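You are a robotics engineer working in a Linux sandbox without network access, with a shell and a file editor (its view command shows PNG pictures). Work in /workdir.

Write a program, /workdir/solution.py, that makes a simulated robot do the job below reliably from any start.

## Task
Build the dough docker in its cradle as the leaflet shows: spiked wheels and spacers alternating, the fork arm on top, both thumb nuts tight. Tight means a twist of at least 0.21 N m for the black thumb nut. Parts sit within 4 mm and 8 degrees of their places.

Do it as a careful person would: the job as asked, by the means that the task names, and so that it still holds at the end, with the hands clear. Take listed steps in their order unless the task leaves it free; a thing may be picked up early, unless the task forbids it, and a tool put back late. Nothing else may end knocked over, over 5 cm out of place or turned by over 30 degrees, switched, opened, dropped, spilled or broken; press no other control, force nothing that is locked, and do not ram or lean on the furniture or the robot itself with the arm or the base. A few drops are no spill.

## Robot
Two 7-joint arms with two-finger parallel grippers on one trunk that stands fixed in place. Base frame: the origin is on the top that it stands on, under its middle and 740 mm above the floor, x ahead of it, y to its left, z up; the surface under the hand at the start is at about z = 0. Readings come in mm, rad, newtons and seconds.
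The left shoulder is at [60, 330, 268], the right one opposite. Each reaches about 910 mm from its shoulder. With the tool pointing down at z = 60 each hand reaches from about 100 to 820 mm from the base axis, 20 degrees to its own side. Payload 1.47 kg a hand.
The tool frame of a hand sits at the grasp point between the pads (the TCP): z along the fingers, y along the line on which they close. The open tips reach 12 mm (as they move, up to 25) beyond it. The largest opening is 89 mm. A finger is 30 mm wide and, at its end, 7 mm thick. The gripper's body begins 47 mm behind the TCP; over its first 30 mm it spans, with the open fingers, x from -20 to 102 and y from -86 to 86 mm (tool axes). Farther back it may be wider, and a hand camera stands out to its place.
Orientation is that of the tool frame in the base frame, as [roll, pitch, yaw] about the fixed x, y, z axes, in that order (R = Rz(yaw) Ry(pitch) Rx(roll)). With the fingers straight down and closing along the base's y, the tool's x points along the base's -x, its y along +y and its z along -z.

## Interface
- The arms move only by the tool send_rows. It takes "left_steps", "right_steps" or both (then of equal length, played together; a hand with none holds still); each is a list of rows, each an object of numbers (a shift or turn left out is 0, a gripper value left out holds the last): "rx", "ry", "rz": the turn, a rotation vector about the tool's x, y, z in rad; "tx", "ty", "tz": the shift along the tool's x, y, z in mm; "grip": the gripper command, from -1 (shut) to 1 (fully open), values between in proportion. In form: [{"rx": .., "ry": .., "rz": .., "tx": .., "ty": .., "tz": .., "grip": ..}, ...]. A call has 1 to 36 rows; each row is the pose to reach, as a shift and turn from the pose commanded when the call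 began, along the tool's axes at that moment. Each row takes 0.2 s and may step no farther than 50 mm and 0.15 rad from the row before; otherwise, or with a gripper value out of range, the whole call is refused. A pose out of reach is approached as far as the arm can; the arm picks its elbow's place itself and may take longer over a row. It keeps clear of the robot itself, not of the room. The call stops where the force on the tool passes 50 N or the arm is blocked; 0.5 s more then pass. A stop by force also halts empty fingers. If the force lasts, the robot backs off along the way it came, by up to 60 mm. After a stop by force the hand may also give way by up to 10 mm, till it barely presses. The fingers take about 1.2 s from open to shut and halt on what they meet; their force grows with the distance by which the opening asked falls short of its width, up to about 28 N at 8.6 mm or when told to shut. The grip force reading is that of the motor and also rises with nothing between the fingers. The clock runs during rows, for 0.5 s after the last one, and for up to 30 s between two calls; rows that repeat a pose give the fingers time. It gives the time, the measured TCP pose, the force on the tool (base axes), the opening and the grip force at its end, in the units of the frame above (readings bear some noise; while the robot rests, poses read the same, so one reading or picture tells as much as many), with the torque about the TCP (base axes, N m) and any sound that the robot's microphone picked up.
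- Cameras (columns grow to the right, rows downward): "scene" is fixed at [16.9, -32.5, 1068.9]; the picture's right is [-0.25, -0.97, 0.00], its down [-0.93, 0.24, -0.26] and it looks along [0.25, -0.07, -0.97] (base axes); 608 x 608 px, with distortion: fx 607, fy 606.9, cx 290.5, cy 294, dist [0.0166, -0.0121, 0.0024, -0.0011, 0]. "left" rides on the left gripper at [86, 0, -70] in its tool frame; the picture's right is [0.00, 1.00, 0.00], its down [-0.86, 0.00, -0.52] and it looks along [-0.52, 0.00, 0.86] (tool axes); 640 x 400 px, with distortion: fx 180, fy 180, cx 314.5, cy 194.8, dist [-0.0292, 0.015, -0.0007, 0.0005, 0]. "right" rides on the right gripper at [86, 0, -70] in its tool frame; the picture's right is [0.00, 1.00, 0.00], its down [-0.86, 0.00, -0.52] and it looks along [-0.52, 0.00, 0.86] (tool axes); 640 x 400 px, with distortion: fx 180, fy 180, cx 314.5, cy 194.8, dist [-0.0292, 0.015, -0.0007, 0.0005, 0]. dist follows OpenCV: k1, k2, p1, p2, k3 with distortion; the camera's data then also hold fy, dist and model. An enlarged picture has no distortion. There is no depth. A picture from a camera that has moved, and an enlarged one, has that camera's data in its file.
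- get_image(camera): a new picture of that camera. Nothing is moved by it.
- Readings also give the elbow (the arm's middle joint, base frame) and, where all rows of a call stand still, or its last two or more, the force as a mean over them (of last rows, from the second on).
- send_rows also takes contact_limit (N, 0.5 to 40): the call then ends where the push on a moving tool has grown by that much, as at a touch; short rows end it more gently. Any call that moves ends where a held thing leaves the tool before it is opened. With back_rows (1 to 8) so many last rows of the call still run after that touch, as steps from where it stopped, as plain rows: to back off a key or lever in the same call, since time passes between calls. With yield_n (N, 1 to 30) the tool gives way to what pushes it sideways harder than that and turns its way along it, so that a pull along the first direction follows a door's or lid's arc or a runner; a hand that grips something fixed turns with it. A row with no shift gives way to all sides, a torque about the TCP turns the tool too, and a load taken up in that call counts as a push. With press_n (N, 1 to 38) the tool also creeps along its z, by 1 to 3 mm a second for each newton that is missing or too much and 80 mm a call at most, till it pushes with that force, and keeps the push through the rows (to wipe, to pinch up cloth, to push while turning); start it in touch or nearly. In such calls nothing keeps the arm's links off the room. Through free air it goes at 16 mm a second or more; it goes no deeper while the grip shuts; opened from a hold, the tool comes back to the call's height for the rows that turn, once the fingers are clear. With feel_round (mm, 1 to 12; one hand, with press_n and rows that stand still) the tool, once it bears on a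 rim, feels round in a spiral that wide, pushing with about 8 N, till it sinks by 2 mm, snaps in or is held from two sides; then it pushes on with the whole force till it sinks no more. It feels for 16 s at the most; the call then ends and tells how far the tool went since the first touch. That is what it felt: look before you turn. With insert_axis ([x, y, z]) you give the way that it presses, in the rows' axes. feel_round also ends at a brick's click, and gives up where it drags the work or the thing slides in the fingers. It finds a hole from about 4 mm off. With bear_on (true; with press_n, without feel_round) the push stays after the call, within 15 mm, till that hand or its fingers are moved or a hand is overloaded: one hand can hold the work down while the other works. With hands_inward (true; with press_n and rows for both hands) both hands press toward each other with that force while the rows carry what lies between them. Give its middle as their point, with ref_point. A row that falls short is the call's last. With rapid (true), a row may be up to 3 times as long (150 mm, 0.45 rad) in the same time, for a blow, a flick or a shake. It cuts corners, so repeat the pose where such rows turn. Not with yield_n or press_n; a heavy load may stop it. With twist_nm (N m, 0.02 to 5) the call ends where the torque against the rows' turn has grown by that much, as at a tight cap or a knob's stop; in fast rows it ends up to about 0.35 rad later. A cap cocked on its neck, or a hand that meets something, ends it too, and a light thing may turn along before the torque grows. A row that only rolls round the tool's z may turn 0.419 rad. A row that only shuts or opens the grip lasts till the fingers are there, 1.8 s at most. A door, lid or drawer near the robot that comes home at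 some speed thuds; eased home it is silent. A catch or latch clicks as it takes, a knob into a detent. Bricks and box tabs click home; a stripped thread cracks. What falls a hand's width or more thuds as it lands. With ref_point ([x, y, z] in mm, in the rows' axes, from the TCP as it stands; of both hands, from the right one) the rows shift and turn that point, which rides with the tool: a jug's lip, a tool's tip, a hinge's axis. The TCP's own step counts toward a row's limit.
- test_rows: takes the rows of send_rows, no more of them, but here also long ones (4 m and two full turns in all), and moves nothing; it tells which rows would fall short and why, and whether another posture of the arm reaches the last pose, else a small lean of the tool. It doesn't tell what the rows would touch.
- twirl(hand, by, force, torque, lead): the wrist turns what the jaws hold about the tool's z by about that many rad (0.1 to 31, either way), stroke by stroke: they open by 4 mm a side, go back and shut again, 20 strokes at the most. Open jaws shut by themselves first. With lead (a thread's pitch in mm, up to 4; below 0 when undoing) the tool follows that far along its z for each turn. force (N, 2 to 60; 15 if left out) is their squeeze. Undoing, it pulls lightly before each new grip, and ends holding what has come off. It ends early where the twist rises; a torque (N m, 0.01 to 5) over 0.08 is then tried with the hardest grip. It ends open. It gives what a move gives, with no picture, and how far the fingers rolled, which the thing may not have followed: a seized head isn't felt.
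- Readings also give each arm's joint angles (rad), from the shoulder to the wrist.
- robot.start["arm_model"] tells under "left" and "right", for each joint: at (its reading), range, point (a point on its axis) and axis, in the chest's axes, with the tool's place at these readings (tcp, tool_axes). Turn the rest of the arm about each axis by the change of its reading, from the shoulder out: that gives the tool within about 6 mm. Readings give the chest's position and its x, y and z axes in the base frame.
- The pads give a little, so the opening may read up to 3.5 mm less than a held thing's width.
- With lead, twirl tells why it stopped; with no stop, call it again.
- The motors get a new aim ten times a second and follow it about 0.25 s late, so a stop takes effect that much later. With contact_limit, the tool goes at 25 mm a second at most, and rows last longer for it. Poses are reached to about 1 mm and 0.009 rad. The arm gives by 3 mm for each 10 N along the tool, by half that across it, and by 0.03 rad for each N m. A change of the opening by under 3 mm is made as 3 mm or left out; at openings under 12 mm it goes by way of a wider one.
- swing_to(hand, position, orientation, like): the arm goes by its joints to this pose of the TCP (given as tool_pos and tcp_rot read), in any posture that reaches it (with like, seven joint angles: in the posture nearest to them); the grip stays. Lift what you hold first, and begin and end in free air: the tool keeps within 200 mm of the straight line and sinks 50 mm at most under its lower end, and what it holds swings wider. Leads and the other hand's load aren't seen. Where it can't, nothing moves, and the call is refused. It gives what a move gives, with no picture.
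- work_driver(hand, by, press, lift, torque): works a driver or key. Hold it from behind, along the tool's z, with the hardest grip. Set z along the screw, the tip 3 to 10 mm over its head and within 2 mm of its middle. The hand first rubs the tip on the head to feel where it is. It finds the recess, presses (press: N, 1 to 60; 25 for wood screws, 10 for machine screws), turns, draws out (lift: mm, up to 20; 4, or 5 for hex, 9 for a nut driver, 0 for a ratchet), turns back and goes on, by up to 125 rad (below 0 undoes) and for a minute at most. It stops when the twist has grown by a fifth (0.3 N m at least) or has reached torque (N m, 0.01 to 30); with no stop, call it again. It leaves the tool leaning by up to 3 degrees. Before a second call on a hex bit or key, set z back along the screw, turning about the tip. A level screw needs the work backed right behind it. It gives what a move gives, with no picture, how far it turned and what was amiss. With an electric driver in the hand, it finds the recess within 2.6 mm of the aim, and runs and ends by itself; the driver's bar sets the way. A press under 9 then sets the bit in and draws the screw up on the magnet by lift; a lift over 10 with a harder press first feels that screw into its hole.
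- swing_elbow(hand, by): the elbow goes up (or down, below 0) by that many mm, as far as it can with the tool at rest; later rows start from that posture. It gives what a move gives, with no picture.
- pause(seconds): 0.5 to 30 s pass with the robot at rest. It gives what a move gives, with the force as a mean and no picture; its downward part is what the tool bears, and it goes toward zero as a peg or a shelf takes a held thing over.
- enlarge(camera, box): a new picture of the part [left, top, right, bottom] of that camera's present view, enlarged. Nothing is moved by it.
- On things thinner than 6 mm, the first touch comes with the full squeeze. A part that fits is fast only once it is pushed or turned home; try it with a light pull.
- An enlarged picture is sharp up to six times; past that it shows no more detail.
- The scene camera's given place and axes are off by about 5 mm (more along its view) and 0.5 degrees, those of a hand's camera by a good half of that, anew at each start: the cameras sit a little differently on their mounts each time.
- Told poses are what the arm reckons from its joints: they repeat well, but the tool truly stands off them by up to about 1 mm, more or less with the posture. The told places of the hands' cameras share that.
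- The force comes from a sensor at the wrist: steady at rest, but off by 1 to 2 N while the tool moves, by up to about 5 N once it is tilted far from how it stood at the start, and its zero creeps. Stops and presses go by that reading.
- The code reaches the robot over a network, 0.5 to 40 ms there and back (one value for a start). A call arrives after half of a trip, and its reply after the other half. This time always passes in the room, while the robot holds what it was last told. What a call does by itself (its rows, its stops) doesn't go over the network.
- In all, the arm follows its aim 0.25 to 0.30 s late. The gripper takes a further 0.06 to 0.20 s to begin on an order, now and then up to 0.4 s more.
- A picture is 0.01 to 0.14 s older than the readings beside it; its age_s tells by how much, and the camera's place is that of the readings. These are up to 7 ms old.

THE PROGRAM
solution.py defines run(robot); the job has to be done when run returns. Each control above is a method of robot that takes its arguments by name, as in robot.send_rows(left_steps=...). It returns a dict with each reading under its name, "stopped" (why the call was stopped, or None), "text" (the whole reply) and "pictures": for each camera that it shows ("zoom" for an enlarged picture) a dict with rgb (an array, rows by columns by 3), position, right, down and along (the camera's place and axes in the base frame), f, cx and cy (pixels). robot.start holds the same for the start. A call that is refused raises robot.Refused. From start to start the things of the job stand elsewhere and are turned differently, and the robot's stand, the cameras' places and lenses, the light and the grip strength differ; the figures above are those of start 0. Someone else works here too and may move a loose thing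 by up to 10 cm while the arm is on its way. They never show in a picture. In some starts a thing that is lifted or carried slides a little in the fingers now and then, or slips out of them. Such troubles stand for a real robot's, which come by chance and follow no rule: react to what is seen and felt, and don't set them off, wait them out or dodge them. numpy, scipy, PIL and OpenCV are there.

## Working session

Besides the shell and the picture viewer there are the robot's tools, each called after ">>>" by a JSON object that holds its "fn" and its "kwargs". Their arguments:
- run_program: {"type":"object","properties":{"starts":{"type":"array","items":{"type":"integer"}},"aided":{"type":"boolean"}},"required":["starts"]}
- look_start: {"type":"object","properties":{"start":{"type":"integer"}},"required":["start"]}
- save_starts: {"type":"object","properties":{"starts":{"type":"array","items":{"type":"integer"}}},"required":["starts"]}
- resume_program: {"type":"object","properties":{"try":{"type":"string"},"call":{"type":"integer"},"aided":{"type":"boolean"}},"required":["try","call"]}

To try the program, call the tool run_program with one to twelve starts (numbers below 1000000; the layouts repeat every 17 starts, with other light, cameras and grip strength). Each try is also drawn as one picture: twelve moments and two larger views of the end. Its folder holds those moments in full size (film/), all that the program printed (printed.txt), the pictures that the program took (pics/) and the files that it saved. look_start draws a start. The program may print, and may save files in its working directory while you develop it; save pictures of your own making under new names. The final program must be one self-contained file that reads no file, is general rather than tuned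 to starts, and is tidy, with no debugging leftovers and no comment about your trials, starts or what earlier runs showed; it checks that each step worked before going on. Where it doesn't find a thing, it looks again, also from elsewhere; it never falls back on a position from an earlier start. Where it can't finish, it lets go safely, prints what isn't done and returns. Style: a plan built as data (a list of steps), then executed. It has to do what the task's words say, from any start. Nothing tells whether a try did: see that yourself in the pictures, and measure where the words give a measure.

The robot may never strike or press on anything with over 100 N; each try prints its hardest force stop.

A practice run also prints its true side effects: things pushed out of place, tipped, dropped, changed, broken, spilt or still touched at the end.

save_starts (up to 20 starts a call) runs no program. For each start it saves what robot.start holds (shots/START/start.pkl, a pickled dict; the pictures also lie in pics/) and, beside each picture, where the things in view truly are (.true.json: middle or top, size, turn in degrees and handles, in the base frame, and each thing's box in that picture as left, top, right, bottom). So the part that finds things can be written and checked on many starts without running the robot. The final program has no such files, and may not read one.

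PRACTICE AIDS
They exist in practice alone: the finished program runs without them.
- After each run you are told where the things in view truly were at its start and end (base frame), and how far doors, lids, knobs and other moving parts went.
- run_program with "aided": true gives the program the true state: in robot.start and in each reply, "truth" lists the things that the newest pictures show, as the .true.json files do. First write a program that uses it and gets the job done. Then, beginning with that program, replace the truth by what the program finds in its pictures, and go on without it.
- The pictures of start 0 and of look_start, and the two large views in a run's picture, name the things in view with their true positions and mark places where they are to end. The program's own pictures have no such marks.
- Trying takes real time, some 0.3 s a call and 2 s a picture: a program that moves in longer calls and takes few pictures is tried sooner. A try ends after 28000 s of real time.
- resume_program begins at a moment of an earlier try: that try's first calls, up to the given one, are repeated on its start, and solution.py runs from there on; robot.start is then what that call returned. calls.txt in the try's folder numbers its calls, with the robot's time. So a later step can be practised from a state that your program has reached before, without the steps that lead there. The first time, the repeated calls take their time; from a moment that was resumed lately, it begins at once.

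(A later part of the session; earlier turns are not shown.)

```bash
cd /workdir && pkill -f 'replay.py 26 34'; sleep 1; pkill -f replay.py; for f in runs/0{19,22,26}_*/trace.txt; do echo $(echo $f | cut -c6-16) $(grep -E 'twirl|CHECK thumb' $f | sed -E 's/.*twirl.*\} \[[^]]*, ([0-9.]+)\] F \[([^]]*)\] M \[([^]]*)\] w ([0-9.]+).*fingers rolled: ([-0-9.]+).*/z\1,w\4,r\5/; s/^CHECK.*/|/' | cut -c1-60 | head -12); done; grep -m2 -E 'twirl.*torque asked' runs/026_start43/trace.txt | sed 's/ head pan.*\]//' | cut -c1-500
```

```text
019_start2/ z199.1,w44.9,r14.992 z197.3,w44.9,r14.992 z195.7,w45.3,r7.697 | z200.9,w44.4,r14.992 z199.0,w44.4,r14.992 z196.5,w44.4,r7.941 |
022_start17
022_start18
022_start23 z200.2,w44.8,r14.992 z198.1,w44.8,r14.992 z195.9,w45.2,r7.767 | z200.1,w44.4,r14.992 z195.9,w44.4,r14.992 z196.2,w44.4,r8.046 | TIME 1663 {'get_image': 3, 'swing_to': 149, 'enlarge': 110,
022_start24 z200.3,w44.3,r14.992 z198.2,w44.3,r14.992 z197.1,w44.3,r7.976 | z200.5,w44.6,r14.992 z198.0,w44.3,r14.992 z197.0,w44.3,r8.081 | TIME 1637 {'get_image': 3, 'swing_to': 118, 'enlarge': 103,
022_start26
022_start27
022_start29 z198.4,w44.4,r14.992 z197.0,w44.4,r14.992 z196.3,w44.4,r7.714 | TIME 1287 {'get_image': 2, 'swing_to': 176, 'enlarge': 113,
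022_start33 z199.9,w44.3,r14.992 z197.0,w44.3,r14.992 z195.9,w44.3,r7.487 | TIME 1136 {'get_image': 3, 'swing_to': 115, 'enlarge': 99, '
026_start34
026_start35 z197.2,w44.4,r14.992 z192.7,w44.9,r14.992 z193.1,w45.1,r8.517 | z196.9,w44.9,r14.992 z194.7,w44.4,r14.992 z193.7,w45.1,r7.889 | TIME 2318 {'get_image': 3, 'swing_to': 232, 'enlarge': 139,
026_start41 z199.3,w44.3,r14.992 z196.2,w44.3,r14.992 z196.0,w44.3,r8.133 | z199.9,w44.3,r14.992 z196.9,w45.0,r14.992 z196.8,w44.3,r8.238 | TIME 1983 {'get_image': 3, 'swing_to': 123, 'enlarge': 103,
026_start43 z199.0,w44.8,r14.992 z197.2,w44.4,r14.992 z194.6,w44.0,r8.081 | z199.5,w44.4,r14.992 z196.8,w44.4,r14.992 z196.2,w45.2,r8.186 | TIME 1779 {'get_image': 2, 'swing_to': 147, 'enlarge': 111,
026_start44 z198.5,w44.6,r14.992 z196.9,w44.6,r14.992 z196.6,w44.6,r8.133 | z199.6,w44.9,r14.992 z196.7,w44.6,r14.992 z195.8,w45.2,r7.959 | TIME 1703 {'get_image': 3, 'swing_to': 150, 'enlarge': 107,
026_start45
026_start49 z199.3,w44.4,r14.992 z196.3,w44.9,r14.992 z195.9,w44.4,r8.221 | z199.5,w44.9,r14.992 z197.2,w44.4,r14.992 z195.3,w45.1,r8.343 | TIME 2137 {'get_image': 3, 'swing_to': 258, 'enlarge': 158,
026_start50 z204.8,w21.6,r14.992 z200.7,w33.1,r14.992 z201.4,w44.5,r14.992 z197.1,w44.5,r14.992 z196.6,w44.9,r14.992 z197.0,w44.9,r14.992 z197.0,w44.5,r14.992 z197.3,w44.9,r14.992 z197.0,w44.5,r14.992 TIME 4601 {'get_image': 3, 'swing_to': 1561, 'enlarge': 617,
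#601 1315s twirl l {'by': 15.0, 'force': 15, 'torque': 0.3, 'lead': 1.0} [221.3, -10.1, 194.6] F [0.2, 0.0, 0.9] M [0.0, 0.01, 0.02] w 44.0 0.1 fingers rolled: 8.081 strokes: 5 stopped: the twist at the wrist rose to the torque asked for
#656 1578s twirl l {'by': 15.0, 'force': 15, 'torque': 0.3, 'lead': 1.0} [281.1, -9.0, 196.2] F [0.1, 0.2, 0.9] M [-0.02, -0.02, 0.01] w 45.2 0.0 fingers rolled: 8.186 strokes: 5 stopped: the twist at the wrist rose to the torque asked for
```

```bash
cd /workdir && cat /tmp/bash_jobs.1000/b648ed2afaa1/stdout | tail -30; wc -l src/*.py; cat ed.py; cat build.py
```

```text
43 660 660 123
35 681 681 149
49 714 714 170
  115 src/a_base.py
  100 src/b_shapes.py
  154 src/c_parts.py
  140 src/d_view.py
  223 src/e_fit.py
  261 src/f_arm.py
  226 src/g_pilot.py
  170 src/h_scout.py
  450 src/i_fitter.py
   29 src/j_plan.py
 1868 total
def sub(f,a,b,c=1):
    f=f if '/' in f else __import__('glob').glob(f'src/{f}_*.py')[0]
    s=open(f).read(); assert a in s,(f,a); open(f,'w').write(s.replace(a,b,c))
def block(f,a,b,new):
    import glob
    f=glob.glob(f'src/{f}_*.py')[0]; s=open(f).read(); i=s.index(a); j=s.index(b,i) if b else len(s); open(f,'w').write(s[:i]+new+s[j:])
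import sys,glob,re
src=''.join(open(f).read() for f in sorted(glob.glob('src/*.py')))
open('core.py','w').write(src+'\ndef say(*a):\n    if VERBOSE: print(*a)\nVERBOSE=True\n')
args=sys.argv[1:]
if args==['final']:
    src=''.join(l for l in src.splitlines(True) if not re.match(r'\s*say\(',l))
else:
    src+=''.join('\n'+open(a).read() for a in args)+open('spy.py').read()
open('solution.py','w').write(src.rstrip()+'\n')
```

```bash
cd /workdir && cat src/a_base.py src/b_shapes.py src/c_parts.py
```

```text
"""Builds the dough docker in its cradle: frame, wheels and spacers, fork arm, thumb nuts.

Lengths are in mm, angles in rad, poses are 4 x 4 matrices in the base frame.
"""
import contextlib
import copy
import functools
import itertools
import math
from dataclasses import dataclass

import cv2
import numpy as np
from scipy import ndimage
from scipy.spatial.transform import Rotation

# ---------------------------------------------------------------- geometry

UP = np.array([0.0, 0.0, 1.0])


class Trouble(Exception):
    """A step did not work out."""


class NoWay(Trouble):
    """An arm cannot get there, and has not tried to."""


def wrap(angle, period=2 * math.pi):
    return (angle + period / 2) % period - period / 2


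def unit(vector):
    return vector / np.linalg.norm(vector, axis=-1, keepdims=True)


def pose(position=(0, 0, 0), turn=(0, 0, 0)):
    """A pose from a position and a rotation vector."""
    result = np.eye(4)
    result[:3, :3] = cv2.Rodrigues(np.array(turn, float))[0]
    result[:3, 3] = position
    return result


def upright(position, yaw=0.0):
    return pose(position, (0, 0, yaw))


def shifted(frame, shift):
    result = frame.copy()
    result[:3, 3] += shift
    return result


def turned_about(point, turn):
    return pose(point, turn) @ pose(-np.asarray(point, float))


def turn_of(frame):
    return Rotation.from_matrix(frame[:3, :3]).as_rotvec()


def yaw_of(frame):
    return math.atan2(frame[1, 0], frame[0, 0])


def tilt_of(frame):
    return math.acos(np.clip(frame[2, 2], -1, 1))


def apply(frame, points):
    return np.asarray(points, float) @ frame[:3, :3].T + frame[:3, 3]


def inverse(frame):
    return np.linalg.inv(frame)


def tool_pose(position, heading, lean=0.0):
    """Fingers down, the camera looking toward `heading`; a lean above 0 raises the camera."""
    return upright(position, heading) @ np.diag([-1.0, 1.0, -1.0, 1.0]) @ pose(turn=(0, lean, 0))


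def heading_of(tool):
    return math.atan2(-tool[0, 1], tool[1, 1])


def twist_between(start, end):
    """The shift and the rotation vector that lead from one pose to another, in the first one's axes."""
    change = inverse(start) @ end
    return np.array([change[:3, 3], turn_of(change)])


def between(start, end, pace):
    """Poses along the straight way from one pose to another, at most `pace` mm apart."""
    twist = twist_between(start, end)
    count = max(math.ceil(max(np.linalg.norm(twist, axis=1) * (1, 200)) / pace), 1)
    return [start @ pose(*twist * (index + 1) / count) for index in range(count)]


def level_distance(one, other):
    return math.hypot(one[0] - other[0], one[1] - other[1])


def grid(*axes):
    """All points of the lattice spanned by the given coordinates."""
    return np.stack(np.meshgrid(*axes, indexing="ij"), -1).reshape(-1, len(axes)).astype(float)


def compass(angles):
    angles = np.asarray(angles, float)
    return np.stack([np.cos(angles), np.sin(angles), np.zeros_like(angles)], -1)


# ---------------------------------------------------------------- solids and their edges

@dataclass
class Solid:
    """A box, or a cylinder about its z, given by its middle's pose and its half sizes."""
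    frame: np.ndarray
    half: np.ndarray
    round: bool = False

    def at(self, frame):
        return Solid(frame @ self.frame, self.half, self.round)

    def local(self, points):
        return (points - self.frame[:3, 3]) @ self.frame[:3, :3]

    def distance(self, points):
        """The points' distances from the surface, below 0 inside."""
        local = np.abs(self.local(points))
        if self.round:
            local = np.stack([np.hypot(local[..., 0], local[..., 1]), local[..., 2]], -1)
        over = local - self.half[-local.shape[-1]:]
        return np.linalg.norm(np.maximum(over, 0), axis=-1) + np.minimum(over.max(-1), 0)

    def hides(self, eye, points, swell):
        """Which points lie behind this solid, grown by `swell`, as seen from the eye."""
        start = self.local(eye)
        way = self.local(points) - start + 1e-9
        half = self.half + swell
        near, far = np.sort([(-half - start) / way, (half - start) / way], axis=0)
        enter, leave = np.maximum(near.max(-1), 0), np.minimum(far.min(-1), 1)
        if self.round:
            square = (way[:, :2] ** 2).sum(-1)
            middle = -(way[:, :2] @ start[:2]) / square
            spread = np.sqrt(np.maximum(middle ** 2 - (start[:2] @ start[:2] - half[0] ** 2) / square, 0))
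            enter, leave = np.maximum(enter, middle - spread), np.minimum(leave, middle + spread)
        return enter < leave

    def skin(self, spacing):
        """Points spread over the surface."""
        counts = np.ceil(2 * self.half / spacing).astype(int) + 1
        points = grid(*(np.linspace(-1, 1, count) for count in counts))
        points = points[np.abs(points).max(1) == 1]
        if self.round:
            points[:, :2] /= np.maximum(np.linalg.norm(points[:, :2], axis=1, keepdims=True), 1)
        return apply(self.frame, points * self.half)


def box(x, y, z):
    spans = np.sort(np.array([x, y, z], float))
    return Solid(pose(spans.mean(1)), (spans[:, 1] - spans[:, 0]) / 2)


def cylinder(radius, z, frame=np.eye(4)):
    return Solid(frame @ pose((0, 0, np.mean(z))), np.array([radius, radius, (z[1] - z[0]) / 2]), True)


def rod(start, end, radius):
    way = end - start
    turn = unit(np.cross(UP, way) + 1e-9) * math.acos(unit(way)[2])
    return cylinder(radius, (0, np.linalg.norm(way)), pose(start, turn))


def is_clear(points, solids, margin=0.3):
    """Whether all the points keep a margin from all the solids."""
    few = points[::max(len(points) // 400, 1)]
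    middle = few.mean(0)
    radius = np.linalg.norm(few - middle, axis=1).max()
    return not any(solid.distance(middle) < radius + margin + 30 and solid.distance(few).min() < margin + 30
                   and solid.distance(points).min() < margin for solid in solids)


# A sample of an edge is a row of seven: a point, the edge's direction there and a radius. With a
# radius the point lies on the axis of something round, whose outline shows that far beside it.

def ring(radius, z, count=24):
    angles = np.arange(count) * 2 * math.pi / count
    return np.column_stack([radius * compass(angles) + z * UP, compass(angles + math.pi / 2), np.zeros(count)])


def stroke(start, end, count, radii=(0, 0)):
    start, end = np.array(start, float), np.array(end, float)
    parts = (np.arange(count)[:, None] + 0.5) / count
    return np.column_stack([start + parts * (end - start), np.tile(unit(end - start), (count, 1)),
                            radii[0] + parts * (radii[1] - radii[0])])


def flanks(start, end, radii, count):
    return np.vstack([stroke(start, end, count, side * np.array(radii)) for side in (1, -1)])


def rectangle(x, y, z, counts):
    corners = [(x[0], y[0], z), (x[1], y[0], z), (x[1], y[1], z), (x[0], y[1], z)]
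    return np.vstack([stroke(corners[side - 1], corners[side], counts[1 - side % 2]) for side in range(4)])


def placed(frame, *edges):
    edges = np.vstack(edges)
    return np.column_stack([apply(frame, edges[:, :3]), edges[:, 3:6] @ frame[:3, :3].T, edges[:, 6]])


# ---------------------------------------------------------------- the parts

@dataclass(eq=False)
class Shape:
    """What a kind of thing looks like and how much room it takes, in its own frame."""
    name: str
    solids: list                # hide its own edges
    edges: np.ndarray
    count: int = 1
    rim: list = ()              # take up room as well
    holder: list = ()           # what it stands on at first
    period: float = 2 * math.pi  # it looks the same after this turn about z; 0 for any turn
    reversible: bool = False
    face: float = None          # the height of the edges that give it away from above
    tint: str = None            # the colour that gives it away
    floors: tuple = ()          # heights that it may rest on
    tilts: tuple = ()           # tilts, in degrees, that it may rest at
    width: float = 0.0          # between the jaws
    grip: np.ndarray = None     # the tool's axes in an upright grasp, at the point held
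    styles: tuple = ((3.0, 0.0),)   # grasps to fit it with: how far the tips reach past that point, and the lean

    def __post_init__(self):
        self.bulk = [*self.solids, *self.rim]
        self.hull = np.vstack([solid.skin(max(solid.half) / 4) for solid in self.bulk])
        self.size = float(np.linalg.norm(self.hull, axis=1).max())
        self.turns = np.arange(0, 2 * math.pi - 0.01, self.period or math.pi / 12)
        if self.grip is None:
            self.grip = tool_pose(0, 0.0)

    def foot(self, frame):
        """The height of its lowest point in that pose."""
        return float(apply(frame, self.hull)[:, 2].min())

    def gap(self, frame):
        """How far it hovers, in that pose, above the nearest of its floors."""
        return min((self.foot(frame) - floor for floor in self.floors), key=abs)


BOARD_TOP = 14.0
AXLE, POST = pose((-85, 0, 0)), pose((-25, 0, 0))
COLLAR_TOP, SHOULDER, STUD_TOP, HANDLE_HEIGHT = 11.0, 137.6, 154.6, 74.0
SEAT = pose((55, 0, 0))
POCKET_DEPTH = 8.0
LEAFLET = Solid(pose((258, 272, 113), (0, 0.53, 0)), np.array([15.0, 225, 155]))    # from the board's middle


def model_frame():
    handle = pose((0, 0, HANDLE_HEIGHT), (0, math.pi / 2, 0))
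    solids = [box((-100, -10), (-13, 13), (0, 7.2)), cylinder(10.5, (0, COLLAR_TOP), AXLE),
              cylinder(13.5, (1, 96), handle), cylinder(9.5, (-3, 100), handle), cylinder(5, (-25, 0), handle)]
    edges = [rectangle((-99.5, -10.5), (-12.5, 12.5), 7.6, (10, 5)), placed(AXLE, ring(10.5, COLLAR_TOP, 16)),
             placed(handle, flanks((0, 0, 3), (0, 0, 94), (13.5, 13.5), 10), ring(13.5, 1, 16), ring(13.5, 96, 16))]
    for column, radius in ((AXLE, 6.0), (POST, 7.0)):
        solids += [cylinder(radius, (0, SHOULDER - 1), column), cylinder(3, (SHOULDER - 1, STUD_TOP - 1), column)]
        edges.append(placed(column, flanks((0, 0, 15), (0, 0, 134), (radius, radius), 8), ring(2, STUD_TOP, 16),
                            flanks((0, 0, 140), (0, 0, 153), (3, 3), 3), ring(radius, SHOULDER - 1, 16),
                            ring(radius - 1, SHOULDER, 16)))
    stand = [box((-115, 90), (-80, 25), (-4, 0)), box((58, 78), (-14, 14), (0, 60))]
    studs = [cylinder(3.5, (SHOULDER - 1, STUD_TOP), column) for column in (AXLE, POST)]
    return Shape("frame", solids, np.vstack(edges), rim=studs, holder=stand, tint="blue", floors=(18, 23, BOARD_TOP),
                 width=27.0, grip=tool_pose((8, 0, 78), 0.0), styles=((13.0, 0.58), (13.0, 0.3), (13.0, 0.8), (13.0, 0.16)))


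def model_cradle():
    """The cradle, with the middle of its pocket's floor as the origin."""
    rest = (112.3, 127.3)
    solids = [box((-90.2, 159.8), (-50, 50), (-9, 0)), box(rest, (-19.7, 19.7), (0, 60))]
    edges = [rectangle((-89.4, 159.0), (-49.2, 49.2), 0, (14, 7))]
    for side in (1, -1):
        solids += [box((-52, 52), (14 * side, 20 * side), (0, POCKET_DEPTH)),
                   box((46 * side, 52 * side), (-20, 20), (0, POCKET_DEPTH)),
                   box(rest, (15 * side, 19.7 * side), (60, 74))]
        edges += [rectangle(rest, (15 * side, 19.7 * side), 74, (3, 1)),
                  *(stroke((x, 19.7 * side, 3), (x, 19.7 * side, 71), 6) for x in rest)]
    for length, width in ((51.9, 19.9), (46.0, 14.0)):
        edges += [rectangle((-length, length), (-width, width), z, (12, 6)) for z in (0, 7.8)]
    return Shape("cradle", solids, np.vstack(edges), face=7.8, floors=(BOARD_TOP,))


def model_wheel():
    spike = np.vstack([flanks((18.5, 0, 0), (26, 0, 0), (3.2, 2.3), 2), stroke((28.5, -1, 0), (28.5, 1, 0), 1)])
    edges = [ring(17, 4.3), ring(6.5, 4.3, 16), *(placed(upright(0, k * math.pi / 6), spike) for k in range(12))]
    peg = [box((-30, 30), (-30, 30), (-17, -13)), cylinder(10, (-13, -5)), cylinder(5.5, (-5, 5))]
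    return Shape("spiked wheel", [cylinder(17, (-4.3, 4.3))], np.vstack(edges), 7,
                 rim=[cylinder(28.5, (-2, 2)), cylinder(16, (-5, 5))], holder=peg, period=math.pi / 6,
                 reversible=True, face=0.0, floors=(26, BOARD_TOP, 0), tilts=(15, 30, 50), width=54.7,
                 grip=tool_pose(0, math.pi / 12), styles=((5.0, 0.0), (3.0, 0.0)))


def model_spacer():
    edges = [flanks((0, 0, -3.8), (0, 0, 3.8), (12.5, 12.5), 3)]
    for z in (3.8, -3.8):
        edges += [ring(12.5, z), ring(6.5, z, 16)]
    return Shape("spacer", [cylinder(12.5, (-3.8, 3.8))], np.vstack(edges), 6, rim=[cylinder(11.8, (-4.5, 4.5))],
                 period=0, reversible=True, tint="blue", floors=(BOARD_TOP, 0), tilts=(22, 45, 68, 90), width=25.0)


def model_fork():
    edges = [rectangle((-44.6, 44.6), (-12.6, 12.6), 3, (10, 4)),
             *(placed(pose((x, 0, 0)), ring(4, 3, 20)) for x in (-30, 30))]
    rails = [box((x - 3, x + 3), (-19, 19), (-11, -3)) for x in (-15, 15)]
    return Shape("fork arm", [box((-45, 45), (-13, 13), (-3, 3))], np.vstack(edges), holder=rails, period=math.pi,
                 reversible=True, face=3.0, floors=(26, BOARD_TOP, 0), tilts=(15, 30), width=26.0,
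                 styles=((2.0, 0.0),))


def model_nut():
    edges = [ring(14.4, 9), ring(4, 9, 16), ring(14.8, -3.2), flanks((0, 0, -3), (0, 0, 8), (14.8, 14.8), 4),
             ring(6.8, -9, 16), flanks((0, 0, -9), (0, 0, -4), (7, 7), 2)]
    return Shape("thumb nut", [cylinder(14.4, (-3.2, 9)), cylinder(6.8, (-9, -3))], np.vstack(edges), 2, period=0,
                 face=9.0, tint="dark", floors=(BOARD_TOP, 0), tilts=(22, 45, 68, 90, 120, 150, 180), width=30.0,
                 styles=((4.0, 0.0),))


def model_board():
    """The work board, with its top's middle as the origin; its holder is the room around it."""
    room = [box((-900, 900), (-1200, 1400), (-100, -BOARD_TOP)), box((-900, 900), (-900, -565), (-100, 1500)),
            box((365, 900), (-1200, 1400), (-100, 1500)), box((-300, 900), (817, 1400), (-100, 500)),
            cylinder(130, (-20, 30), pose((-15, 717, 0))), LEAFLET]
    return Shape("board", [box((-160, 160), (-440, 440), (-BOARD_TOP, 0))],
                 rectangle((-160, 160), (-440, 440), 0, (20, 50)), holder=room)


FRAME, CRADLE, WHEEL, SPACER, FORK, NUT, BOARD = (model() for model in (
    model_frame, model_cradle, model_wheel, model_spacer, model_fork, model_nut, model_board))


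@dataclass(eq=False)
class Thing:
    """A thing whose pose is known."""
    shape: Shape
    frame: np.ndarray
    width: float = 0.0      # between the jaws, if it is not held the usual way

    def __post_init__(self):
        self.width = self.width or self.shape.width

    @property
    def position(self):
        return self.frame[:3, 3]

    @property
    def lies_flat(self):
        return abs(self.frame[2, 2]) > 0.99

    @property
    def solids(self):
        return [solid.at(self.frame) for solid in self.shape.bulk]

    @property
    def hull(self):
        return apply(self.frame, self.shape.hull)
```

```bash
cd /workdir && cat src/d_view.py src/e_fit.py
```

```text
# ---------------------------------------------------------------- pictures

FAINT_EDGE = 0.08


def camera_frame(picture):
    """The told pose of a picture's camera: x to the right, y down, z along its view."""
    result = np.eye(4)
    axes = np.column_stack([picture["right"], picture["down"], picture["along"]])
    result[:3, :3] = Rotation.from_matrix(axes).as_matrix()
    result[:3, 3] = picture["position"]
    return result


def lookup(image, pixels):
    """An image's values at pixels given in an array of rows by columns by 2."""
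    return cv2.remap(image, pixels.astype(np.float32), None, cv2.INTER_LINEAR, borderMode=cv2.BORDER_REPLICATE)


def slant_field(image, sigma):
    """Each pixel's edge normal at twice its angle, as long as the edge is clear (0 to 1)."""
    dx, dy = (cv2.Sobel(image, -1, *order, scale=1 / 8) for order in ((1, 0), (0, 1)))
    xx, yy, xy = (dx * dx).sum(-1), (dy * dy).sum(-1), (dx * dy).sum(-1)
    faint = (FAINT_EDGE * (image.mean(-1) + 20) / (2 * sigma + 1)) ** 2
    return np.dstack([xx - yy, 2 * xy]) / (xx + yy + faint)[..., None]


def slant(directions):
    """What slant_field holds on a clear edge that runs in the given direction."""
    x, y = unit(directions).T
    return np.column_stack([y * y - x * x, -2 * x * y])


class View:
    """A picture, its camera's pose, and the solids known to stand in front of the camera."""

    def __init__(self, picture, mend=np.eye(4), screens=()):
        self.rgb = picture["rgb"]
        self.frame = camera_frame(picture) @ mend
        self.focal = np.array([picture["f"], picture.get("fy", picture["f"])])
        self.middle = np.array([picture["cx"], picture["cy"]])
        self.distortion = picture.get("dist")
        self.size = np.array(self.rgb.shape[1::-1])
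        self.screens = list(screens)
        self.blurred, self.slants = {}, {}

    @property
    def eye(self):
        return self.frame[:3, 3]

    def project(self, points):
        local = (np.asarray(points, float) - self.eye) @ self.frame[:3, :3]
        flat = local[..., :2] / np.maximum(local[..., 2:], 1e-3)
        if self.distortion is not None:
            square = np.minimum((flat ** 2).sum(-1, keepdims=True), 5.0)
            flat = flat * (1 + self.distortion[0] * square + self.distortion[1] * square ** 2)
        return self.middle + self.focal * flat

    def grain(self, point):
        """The size of a pixel at a point."""
        return max(float((point - self.eye) @ self.frame[:3, 2]), 1.0) / self.focal[0]

    def shows(self, points):
        pixels = self.project(points)
        seen = ((pixels > 3) & (pixels < self.size - 4)).all(-1)
        rays = unit(points - self.eye)
        for screen in self.screens:
            middle = screen.frame[:3, 3] - self.eye
            tangent = middle @ middle - screen.half @ screen.half
            near = seen & (rays @ middle > (math.sqrt(tangent) if tangent > 0 else -np.inf))
            if near.any():
                seen[near] = ~screen.hides(self.eye, points[near], 0.7)
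        return seen

    def behind(self, screens):
        """The same view with more solids in front of the camera."""
        view = copy.copy(self)
        view.screens = self.screens + screens
        return view

    def blur(self, pixels):
        """The picture blurred by about that many pixels, and the exact number."""
        sigma = 2 ** (round(2 * math.log2(max(pixels, 0.7))) / 2)
        if sigma not in self.blurred:
            self.blurred[sigma] = cv2.GaussianBlur(self.rgb.astype(np.float32), (0, 0), sigma)
        return self.blurred[sigma], sigma

    def onto(self, point, height):
        """Where the line of sight through a point meets a height."""
        return self.eye + (point - self.eye) * (height - self.eye[2]) / (point[2] - self.eye[2])

    def from_above(self, xs, ys, height):
        """The picture redrawn on a level lattice (rows along y), and where it is valid."""
        points = grid(xs, ys, [height])
        pixels = self.project(points).reshape(len(xs), len(ys), 2).transpose(1, 0, 2)
        return lookup(self.blur(0)[0], pixels), self.shows(points).reshape(len(xs), len(ys)).T

    def outline(self, shape, frame):
        """The visible edge points of a shape, and the way across the edge at each."""
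        edges = placed(frame, shape.edges)
        across = np.cross(edges[:, 3:6], unit(edges[:, :3] - self.eye))
        seen = np.linalg.norm(across, axis=1) > 0.15
        across = unit(across + 1e-9)
        points = edges[:, :3] + across * edges[:, 6:]
        seen &= self.shows(points)
        for solid in shape.solids:
            seen &= ~solid.at(frame).hides(self.eye, points, -0.25)
        return points, across, seen

    def edges_near(self, points, across, reach):
        """For each point, how far across the likeliest edge lies, and how clear it is from 0 to 1."""
        grain = self.grain(points.mean(0))
        step = max(reach / 8, grain / 2)
        image, sigma = self.blur(0.8 * step / grain)
        offsets = np.arange(-10, 11) * step
        profile = lookup(image, self.project(points[:, None] + across[:, None] * offsets[:, None]))
        slope = np.linalg.norm(profile[:, 2:] - profile[:, :-2], axis=-1)
        contrast = slope * (sigma + 0.5) * grain / step / (profile.mean((1, 2))[:, None] + 20)
        clear = (contrast ** 2 / (contrast ** 2 + FAINT_EDGE ** 2))[:, 1:-1]
        before, here, after = slope[:, :-2], slope[:, 1:-1], slope[:, 2:]
        peaks = (here > before) & (here >= after)
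        where = offsets[2:-2] + step * (before - after) / np.minimum(2 * (before + after) - 4 * here, -1e-6)
        merit = peaks * clear * np.sqrt(here) * np.exp(-(offsets[2:-2] / (6 * step)) ** 2)
        best = np.arange(len(points)), merit.argmax(1)
        return (where * peaks)[best], (clear * peaks)[best]

    def agreement(self, shape, frame, shifts, scale):
        """For each shift of a shape, how well the picture's edges run along its outline, up to 1."""
        points, across, seen = self.outline(shape, frame)
        if seen.sum() < 8:
            return np.zeros(len(shifts))
        points, along = points[seen], np.cross(unit(points - self.eye), across)[seen]
        image, sigma = self.blur(scale / self.grain(frame[:3, 3]))
        if sigma not in self.slants:
            self.slants[sigma] = slant_field(image, sigma)
        wanted = slant(self.project(points + 0.1 * along) - self.project(points))
        found = lookup(self.slants[sigma], self.project(points + shifts[:, None]))
        return np.einsum("spk,pk->s", found, wanted) / max(len(points), 0.3 * len(seen))


# ---------------------------------------------------------------- fitting shapes to pictures

# How far a pose may be off: along and about the thing's own x, y and z.
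LYING = np.array([8, 8, 1.5, 0.01, 0.01, 0.2])
ANYHOW = np.array([8, 8, 8, 0.3, 0.3, 0.2])
SETTLED = np.array([3, 3, 0.4, 0.01, 0.01, 0.1])
HELD = np.array([3, 3, 3, 0.08, 0.08, 0.08])
BOARD_PLAY = np.array([15, 15, 0, 0, 0, 0.03])
CAMERA_PLAY = np.array([3, 3, 5, 0.006, 0.006, 0.006])

# The support that earns a closer look, that confirms a known thing, that counts as seen, as clearly seen,
# and that leaves no doubt.
HINT, FAIR, SURE, CLEAR, PLAIN = 0.4, 0.5, 0.58, 0.72, 0.8
FLAT = (0,)


def fit(shape, frame, views, spread, reach=3.0, camera_spread=np.zeros(6)):
    """Draws a shape onto the edges within reach in the views. With a camera spread it also moves
    their cameras, all by the same step. Returns the shape's pose and that step."""
    scale = np.r_[spread, camera_spread]
    moved, mend = np.zeros(12), np.eye(4)
    for reach in np.r_[np.geomspace(reach, 0.6, 2 + round(2 * math.log2(reach / 0.6))), 0.6]:
        slopes, offsets, weights, tolerances = [], [], [], []
        for view in views:
            points, across, seen = view.outline(shape, frame)
            if seen.sum() < 8:
                continue
            points, across = points[seen], across[seen]
            offset, clear = view.edges_near(points, across, reach)
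            twists = []
            for origin in (frame, view.frame):
                normal = across @ origin[:3, :3]
                twists.append(np.hstack([normal, np.cross(apply(inverse(origin), points), normal)]))
            slopes.append(np.hstack([twists[0], -twists[1]]) * scale)
            offsets.append(offset)
            noise = 0.05 + 0.1 * reach + 0.5 * view.grain(frame[:3, 3])
            weights.append(clear / noise ** 2 * min(1, 25 / len(points)))
            tolerances.append(np.full(len(points), 1.5 * noise + 0.1 * reach))
        if not slopes:
            break
        slopes, offsets, weights, tolerances = map(np.concatenate, (slopes, offsets, weights, tolerances))
        step = np.zeros(12)
        for leniency in (3, 2, 1, 1):
            weighed = slopes.T * weights / (1 + ((offsets - slopes @ step) / (leniency * tolerances)) ** 2) ** 2
            step = np.linalg.solve(weighed @ slopes + np.eye(12), weighed @ offsets - moved)
        moved += step
        own, camera = (pose(*twist) for twist in (step * scale).reshape(2, 2, 3))
        frame, mend = frame @ own, mend @ camera
        for view in views:
            view.frame = view.frame @ camera
    return frame, mend


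def blueness(rgb):
    return (rgb[..., 2] - rgb[..., 0]) / (rgb[..., 2] + rgb[..., 0] + 20)


def belies_nut(frame, view):
    """Whether the colours speak against a nut in that pose: its knob is grey, and only its hub is bright."""
    facing = unit(apply(inverse(frame), view.eye))[2]
    circles = [apply(frame, ring(*circle)[:, :3])
               for circle in (((5.3, 9), (11.5, 9)) if facing > 0 else ((5.3, -9), (11.5, -3.2)))]
    circles = [points[view.shows(points)] for points in circles]
    if min(map(len, circles)) < 6:
        return False
    inner, outer = (np.median(lookup(view.blur(0)[0], view.project(points)[None])[0], axis=0) for points in circles)
    return abs(blueness(outer)) > 0.13 or abs(facing) > 0.75 and (inner.sum() > 1.5 * outer.sum()) == (facing > 0)


def support(shape, frame, views):
    """The share of a shape's outline that lies on clear edges which run its way, from 0 to 1."""
    shares = []
    for view in views:
        points, across, seen = view.outline(shape, frame)
        if seen.sum() >= 8:
            offset, clear = view.edges_near(points[seen], across[seen], 0.6)
            grain = view.grain(frame[:3, 3])
            close = np.mean(clear * np.exp(-(offset / (0.35 + grain)) ** 2))
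            along = view.agreement(shape, frame, np.zeros((1, 3)), 0.3)[0]
            shares.append(math.sqrt(max(close * along, 0)) * (0.6 if shape is NUT and belies_nut(frame, view) else 1))
    return float(np.mean(shares)) if shares else 0.0


def likeliest(shape, guesses, shifts, views, count):
    """Tries each guessed pose at each shift, and returns the poses that agree best with the views."""
    ranked = []
    for guess in guesses:
        scores = sum(view.agreement(shape, guess, shifts, 1.0) for view in views)
        ranked.append((scores.max(), shifted(guess, shifts[scores.argmax()])))
    return [guess for _, guess in sorted(ranked, key=lambda entry: -entry[0])[:count]]


def best_fit(shape, guesses, views, spread, reach=3.0):
    """Fits a shape from each of the guessed poses; returns the best support with its pose."""
    fitted = [fit(shape, guess, views, spread, reach)[0] for guess in guesses]
    return max(((support(shape, frame, views), frame) for frame in fitted), key=lambda entry: entry[0])


def best_match(shape, guesses, shifts, views, spread, tries=4):
    return best_fit(shape, likeliest(shape, guesses, shifts, views, tries), views, spread)


def find_in_fingers(load, tool, pads, view):
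    """The support and the pose of a held part. It may have slid on the pads, swung about them or rolled between them."""
    shape = load.shape
    best = best_fit(shape, [tool @ load.frame], [view], HELD, 2.0)
    if best[0] > CLEAR:
        return best
    swings, rolls = math.ceil(shape.size / 8), int(shape.size // 35)
    guesses = [tool @ turned_about(pads, (0, swing, 0)) @ load.frame @ turned_about(shape.grip[:3, 3], (roll, 0, 0))
               for swing in np.linspace(-0.3, 0.3, 2 * swings + 1) for roll in np.arange(-rolls, rolls + 1) * 0.04]
    slides = grid(np.arange(-12, 12.1, 1.5), [0], np.arange(-9, 9.1, 1.5)) @ tool[:3, :3].T
    rough = [fit(shape, guess, [view], HELD)[0] for guess in likeliest(shape, guesses, slides, [view], 8 + 4 * rolls)]
    slid = best_fit(shape, rough, [view], HELD, 2.0)
    return slid if slid[0] > best[0] + 0.04 else best


def level_shifts(radius):
    steps = np.arange(-radius, radius + 0.1, 1.5)
    return grid(steps, steps, [0])


def stances(shape, spot, view, tilts):
    """Poses in which a shape may rest on the view's line of sight through a spot, turned about like it."""
    yaws = (-0.09, 0, 0.09) if shape.period and tilts == FLAT else (0,)
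    for tilt, yaw, floor in itertools.product(np.radians(tilts), yaws, shape.floors):
        for bearing in np.arange(12 if 0 < tilt < 3 else 1) * math.pi / 6:
            frame = pose(turn=tilt * compass(bearing)) @ upright(0, yaw_of(spot) + yaw)
            yield shifted(frame, view.onto(spot[:3, 3], floor - shape.foot(frame)))


def recognise(shape, spot, views, radius=7.5, flat_only=False):
    """The pose of a shape near a spot, lying flat or else in any way, with its support."""
    shifts = level_shifts(radius)
    best = best_match(shape, stances(shape, spot, views[0], FLAT), shifts, views, LYING * (1, 1, 3, 2, 2, 1))
    if best[0] < PLAIN and shape.tilts and not flat_only:
        tilted = best_match(shape, stances(shape, spot, views[0], shape.tilts), shifts, views, ANYHOW, 6)
        if tilted[0] > best[0] + 0.03:
            return tilted
    return best


def outline_spots(shape, view, xs, ys):
    """Poses where the picture, seen from above, has edges like those of the shape's face."""
    height = shape.floors[0] - shape.foot(np.eye(4))
    image, valid = view.from_above(xs, ys, height + shape.face)
    field = (slant_field(cv2.GaussianBlur(image, (0, 0), 0.8), 1.2) * valid[..., None]).astype(np.float32)
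    edges = shape.edges[np.abs(shape.edges[:, 2] - shape.face) < 0.5]
    edges[:, :3] += np.cross(edges[:, 3:6], UP) * edges[:, 6:]
    pitch = xs[1] - xs[0]
    half = math.ceil(np.linalg.norm(edges[:, :2], axis=1).max() / pitch) + 1
    field = np.pad(field, ((half, half), (half, half), (0, 0)))
    span = min(shape.period, math.pi)
    yaws = np.linspace(0, span, max(math.ceil(span * half / 3), 1), endpoint=False)
    best, best_yaw = np.zeros(valid.shape), np.zeros(valid.shape)
    for yaw in yaws:
        turned = placed(upright(0, yaw), edges)
        pattern = np.zeros((2 * half + 1, 2 * half + 1, 2), np.float32)
        columns, rows = np.round(turned[:, :2] / pitch).astype(int).T + half
        np.add.at(pattern, (rows, columns), slant(turned[:, 3:5]) / len(edges))
        score = cv2.matchTemplate(field, pattern, cv2.TM_CCORR)
        best_yaw[score > best] = yaw
        best = np.maximum(best, score)
    rows, columns = np.nonzero((best == ndimage.maximum_filter(best, 25)) & (best > 0.4))
    order = np.argsort(-best[rows, columns])[:shape.count + 4]
    return [upright((xs[column], ys[row], height), best_yaw[row, column] + turn)
            for row, column in zip(rows[order], columns[order]) for turn in (0, math.pi)[:1 + (shape.period > span)]]


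def tint_spots(shape, view, xs, ys):
    """Poses where the picture has a patch of the shape's colour and of about its size."""
    height = 18 + HANDLE_HEIGHT if shape is FRAME else BOARD_TOP + 11
    image, valid = view.from_above(xs, ys, height)
    if shape.tint == "blue":
        mask = blueness(image) > 0.17
    else:
        red = image[..., 0].astype(np.uint8)
        mask = red < 0.72 * cv2.medianBlur(red, 71)
    mask = ndimage.binary_opening(ndimage.binary_fill_holes(mask & valid), iterations=2)
    labels, count = ndimage.label(mask)
    spots = []
    for index in range(1, count + 1):
        rows, columns = np.nonzero(labels == index)
        points = np.column_stack([xs[columns], ys[rows], np.full(len(rows), height)])
        area = len(points) * (xs[1] - xs[0]) ** 2
        if shape is FRAME and area > 1500:
            long_way = np.linalg.eigh(np.cov(points[:, :2].T))[1][:, 1]
            for turn in (0, math.pi):
                yaw = math.atan2(long_way[1], long_way[0]) + turn
                spots.append(upright(points.mean(0), yaw) @ pose((-48.5, 0, -HANDLE_HEIGHT)))
        elif shape is not FRAME and 120 < area < 2000:
            spots.append(pose(points.mean(0)))
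    return spots


def spots(shape, view, area):
    """Poses worth trying for a shape in the part of the picture that shows an area."""
    xs, ys = (np.arange(values.min(), values.max(), 1.2) for values in area.T[:2])
    return ((outline_spots(shape, view, xs, ys) if shape.face is not None else [])
            + (tint_spots(shape, view, xs, ys) if shape.tint else []))


def board_pose(views):
    """The pose of the board-sized rectangle that holds the most brown, or None if there is too little."""
    pitch = 5.0
    xs, ys, offsets = np.arange(0, 800, pitch), np.arange(-1000, 1000, pitch), np.arange(-550, 551, pitch)
    brown = np.zeros((len(ys), len(xs)), np.float32)
    for view in views:
        image, valid = view.from_above(xs, ys, BOARD_TOP)
        redness = (image[..., 0] - image[..., 1]) / (image[..., 0] + image[..., 1] + 10)
        if valid.any():
            brown[valid & (redness > np.percentile(redness[valid], 30) + 0.04)] = 1
    options = []
    for yaw in np.radians(np.arange(-30, 31, 1.5)):
        outside = BOARD.solids[0].at(upright(0, yaw)).distance(grid(offsets, offsets, [-1]))
        pattern = (2.0 * (outside < 0) - (outside < 40)).reshape(len(offsets), -1).T
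        score = cv2.filter2D(brown, -1, pattern / (outside < 0).sum(), borderType=cv2.BORDER_CONSTANT)
        row, column = np.unravel_index(score.argmax(), score.shape)
        options.append((score.max(), upright((xs[column], ys[row], BOARD_TOP), yaw)))
    score, frame = max(options, key=lambda option: option[0])
    return fit(BOARD, frame, views, BOARD_PLAY, reach=25)[0] if score > 0.3 else None
```

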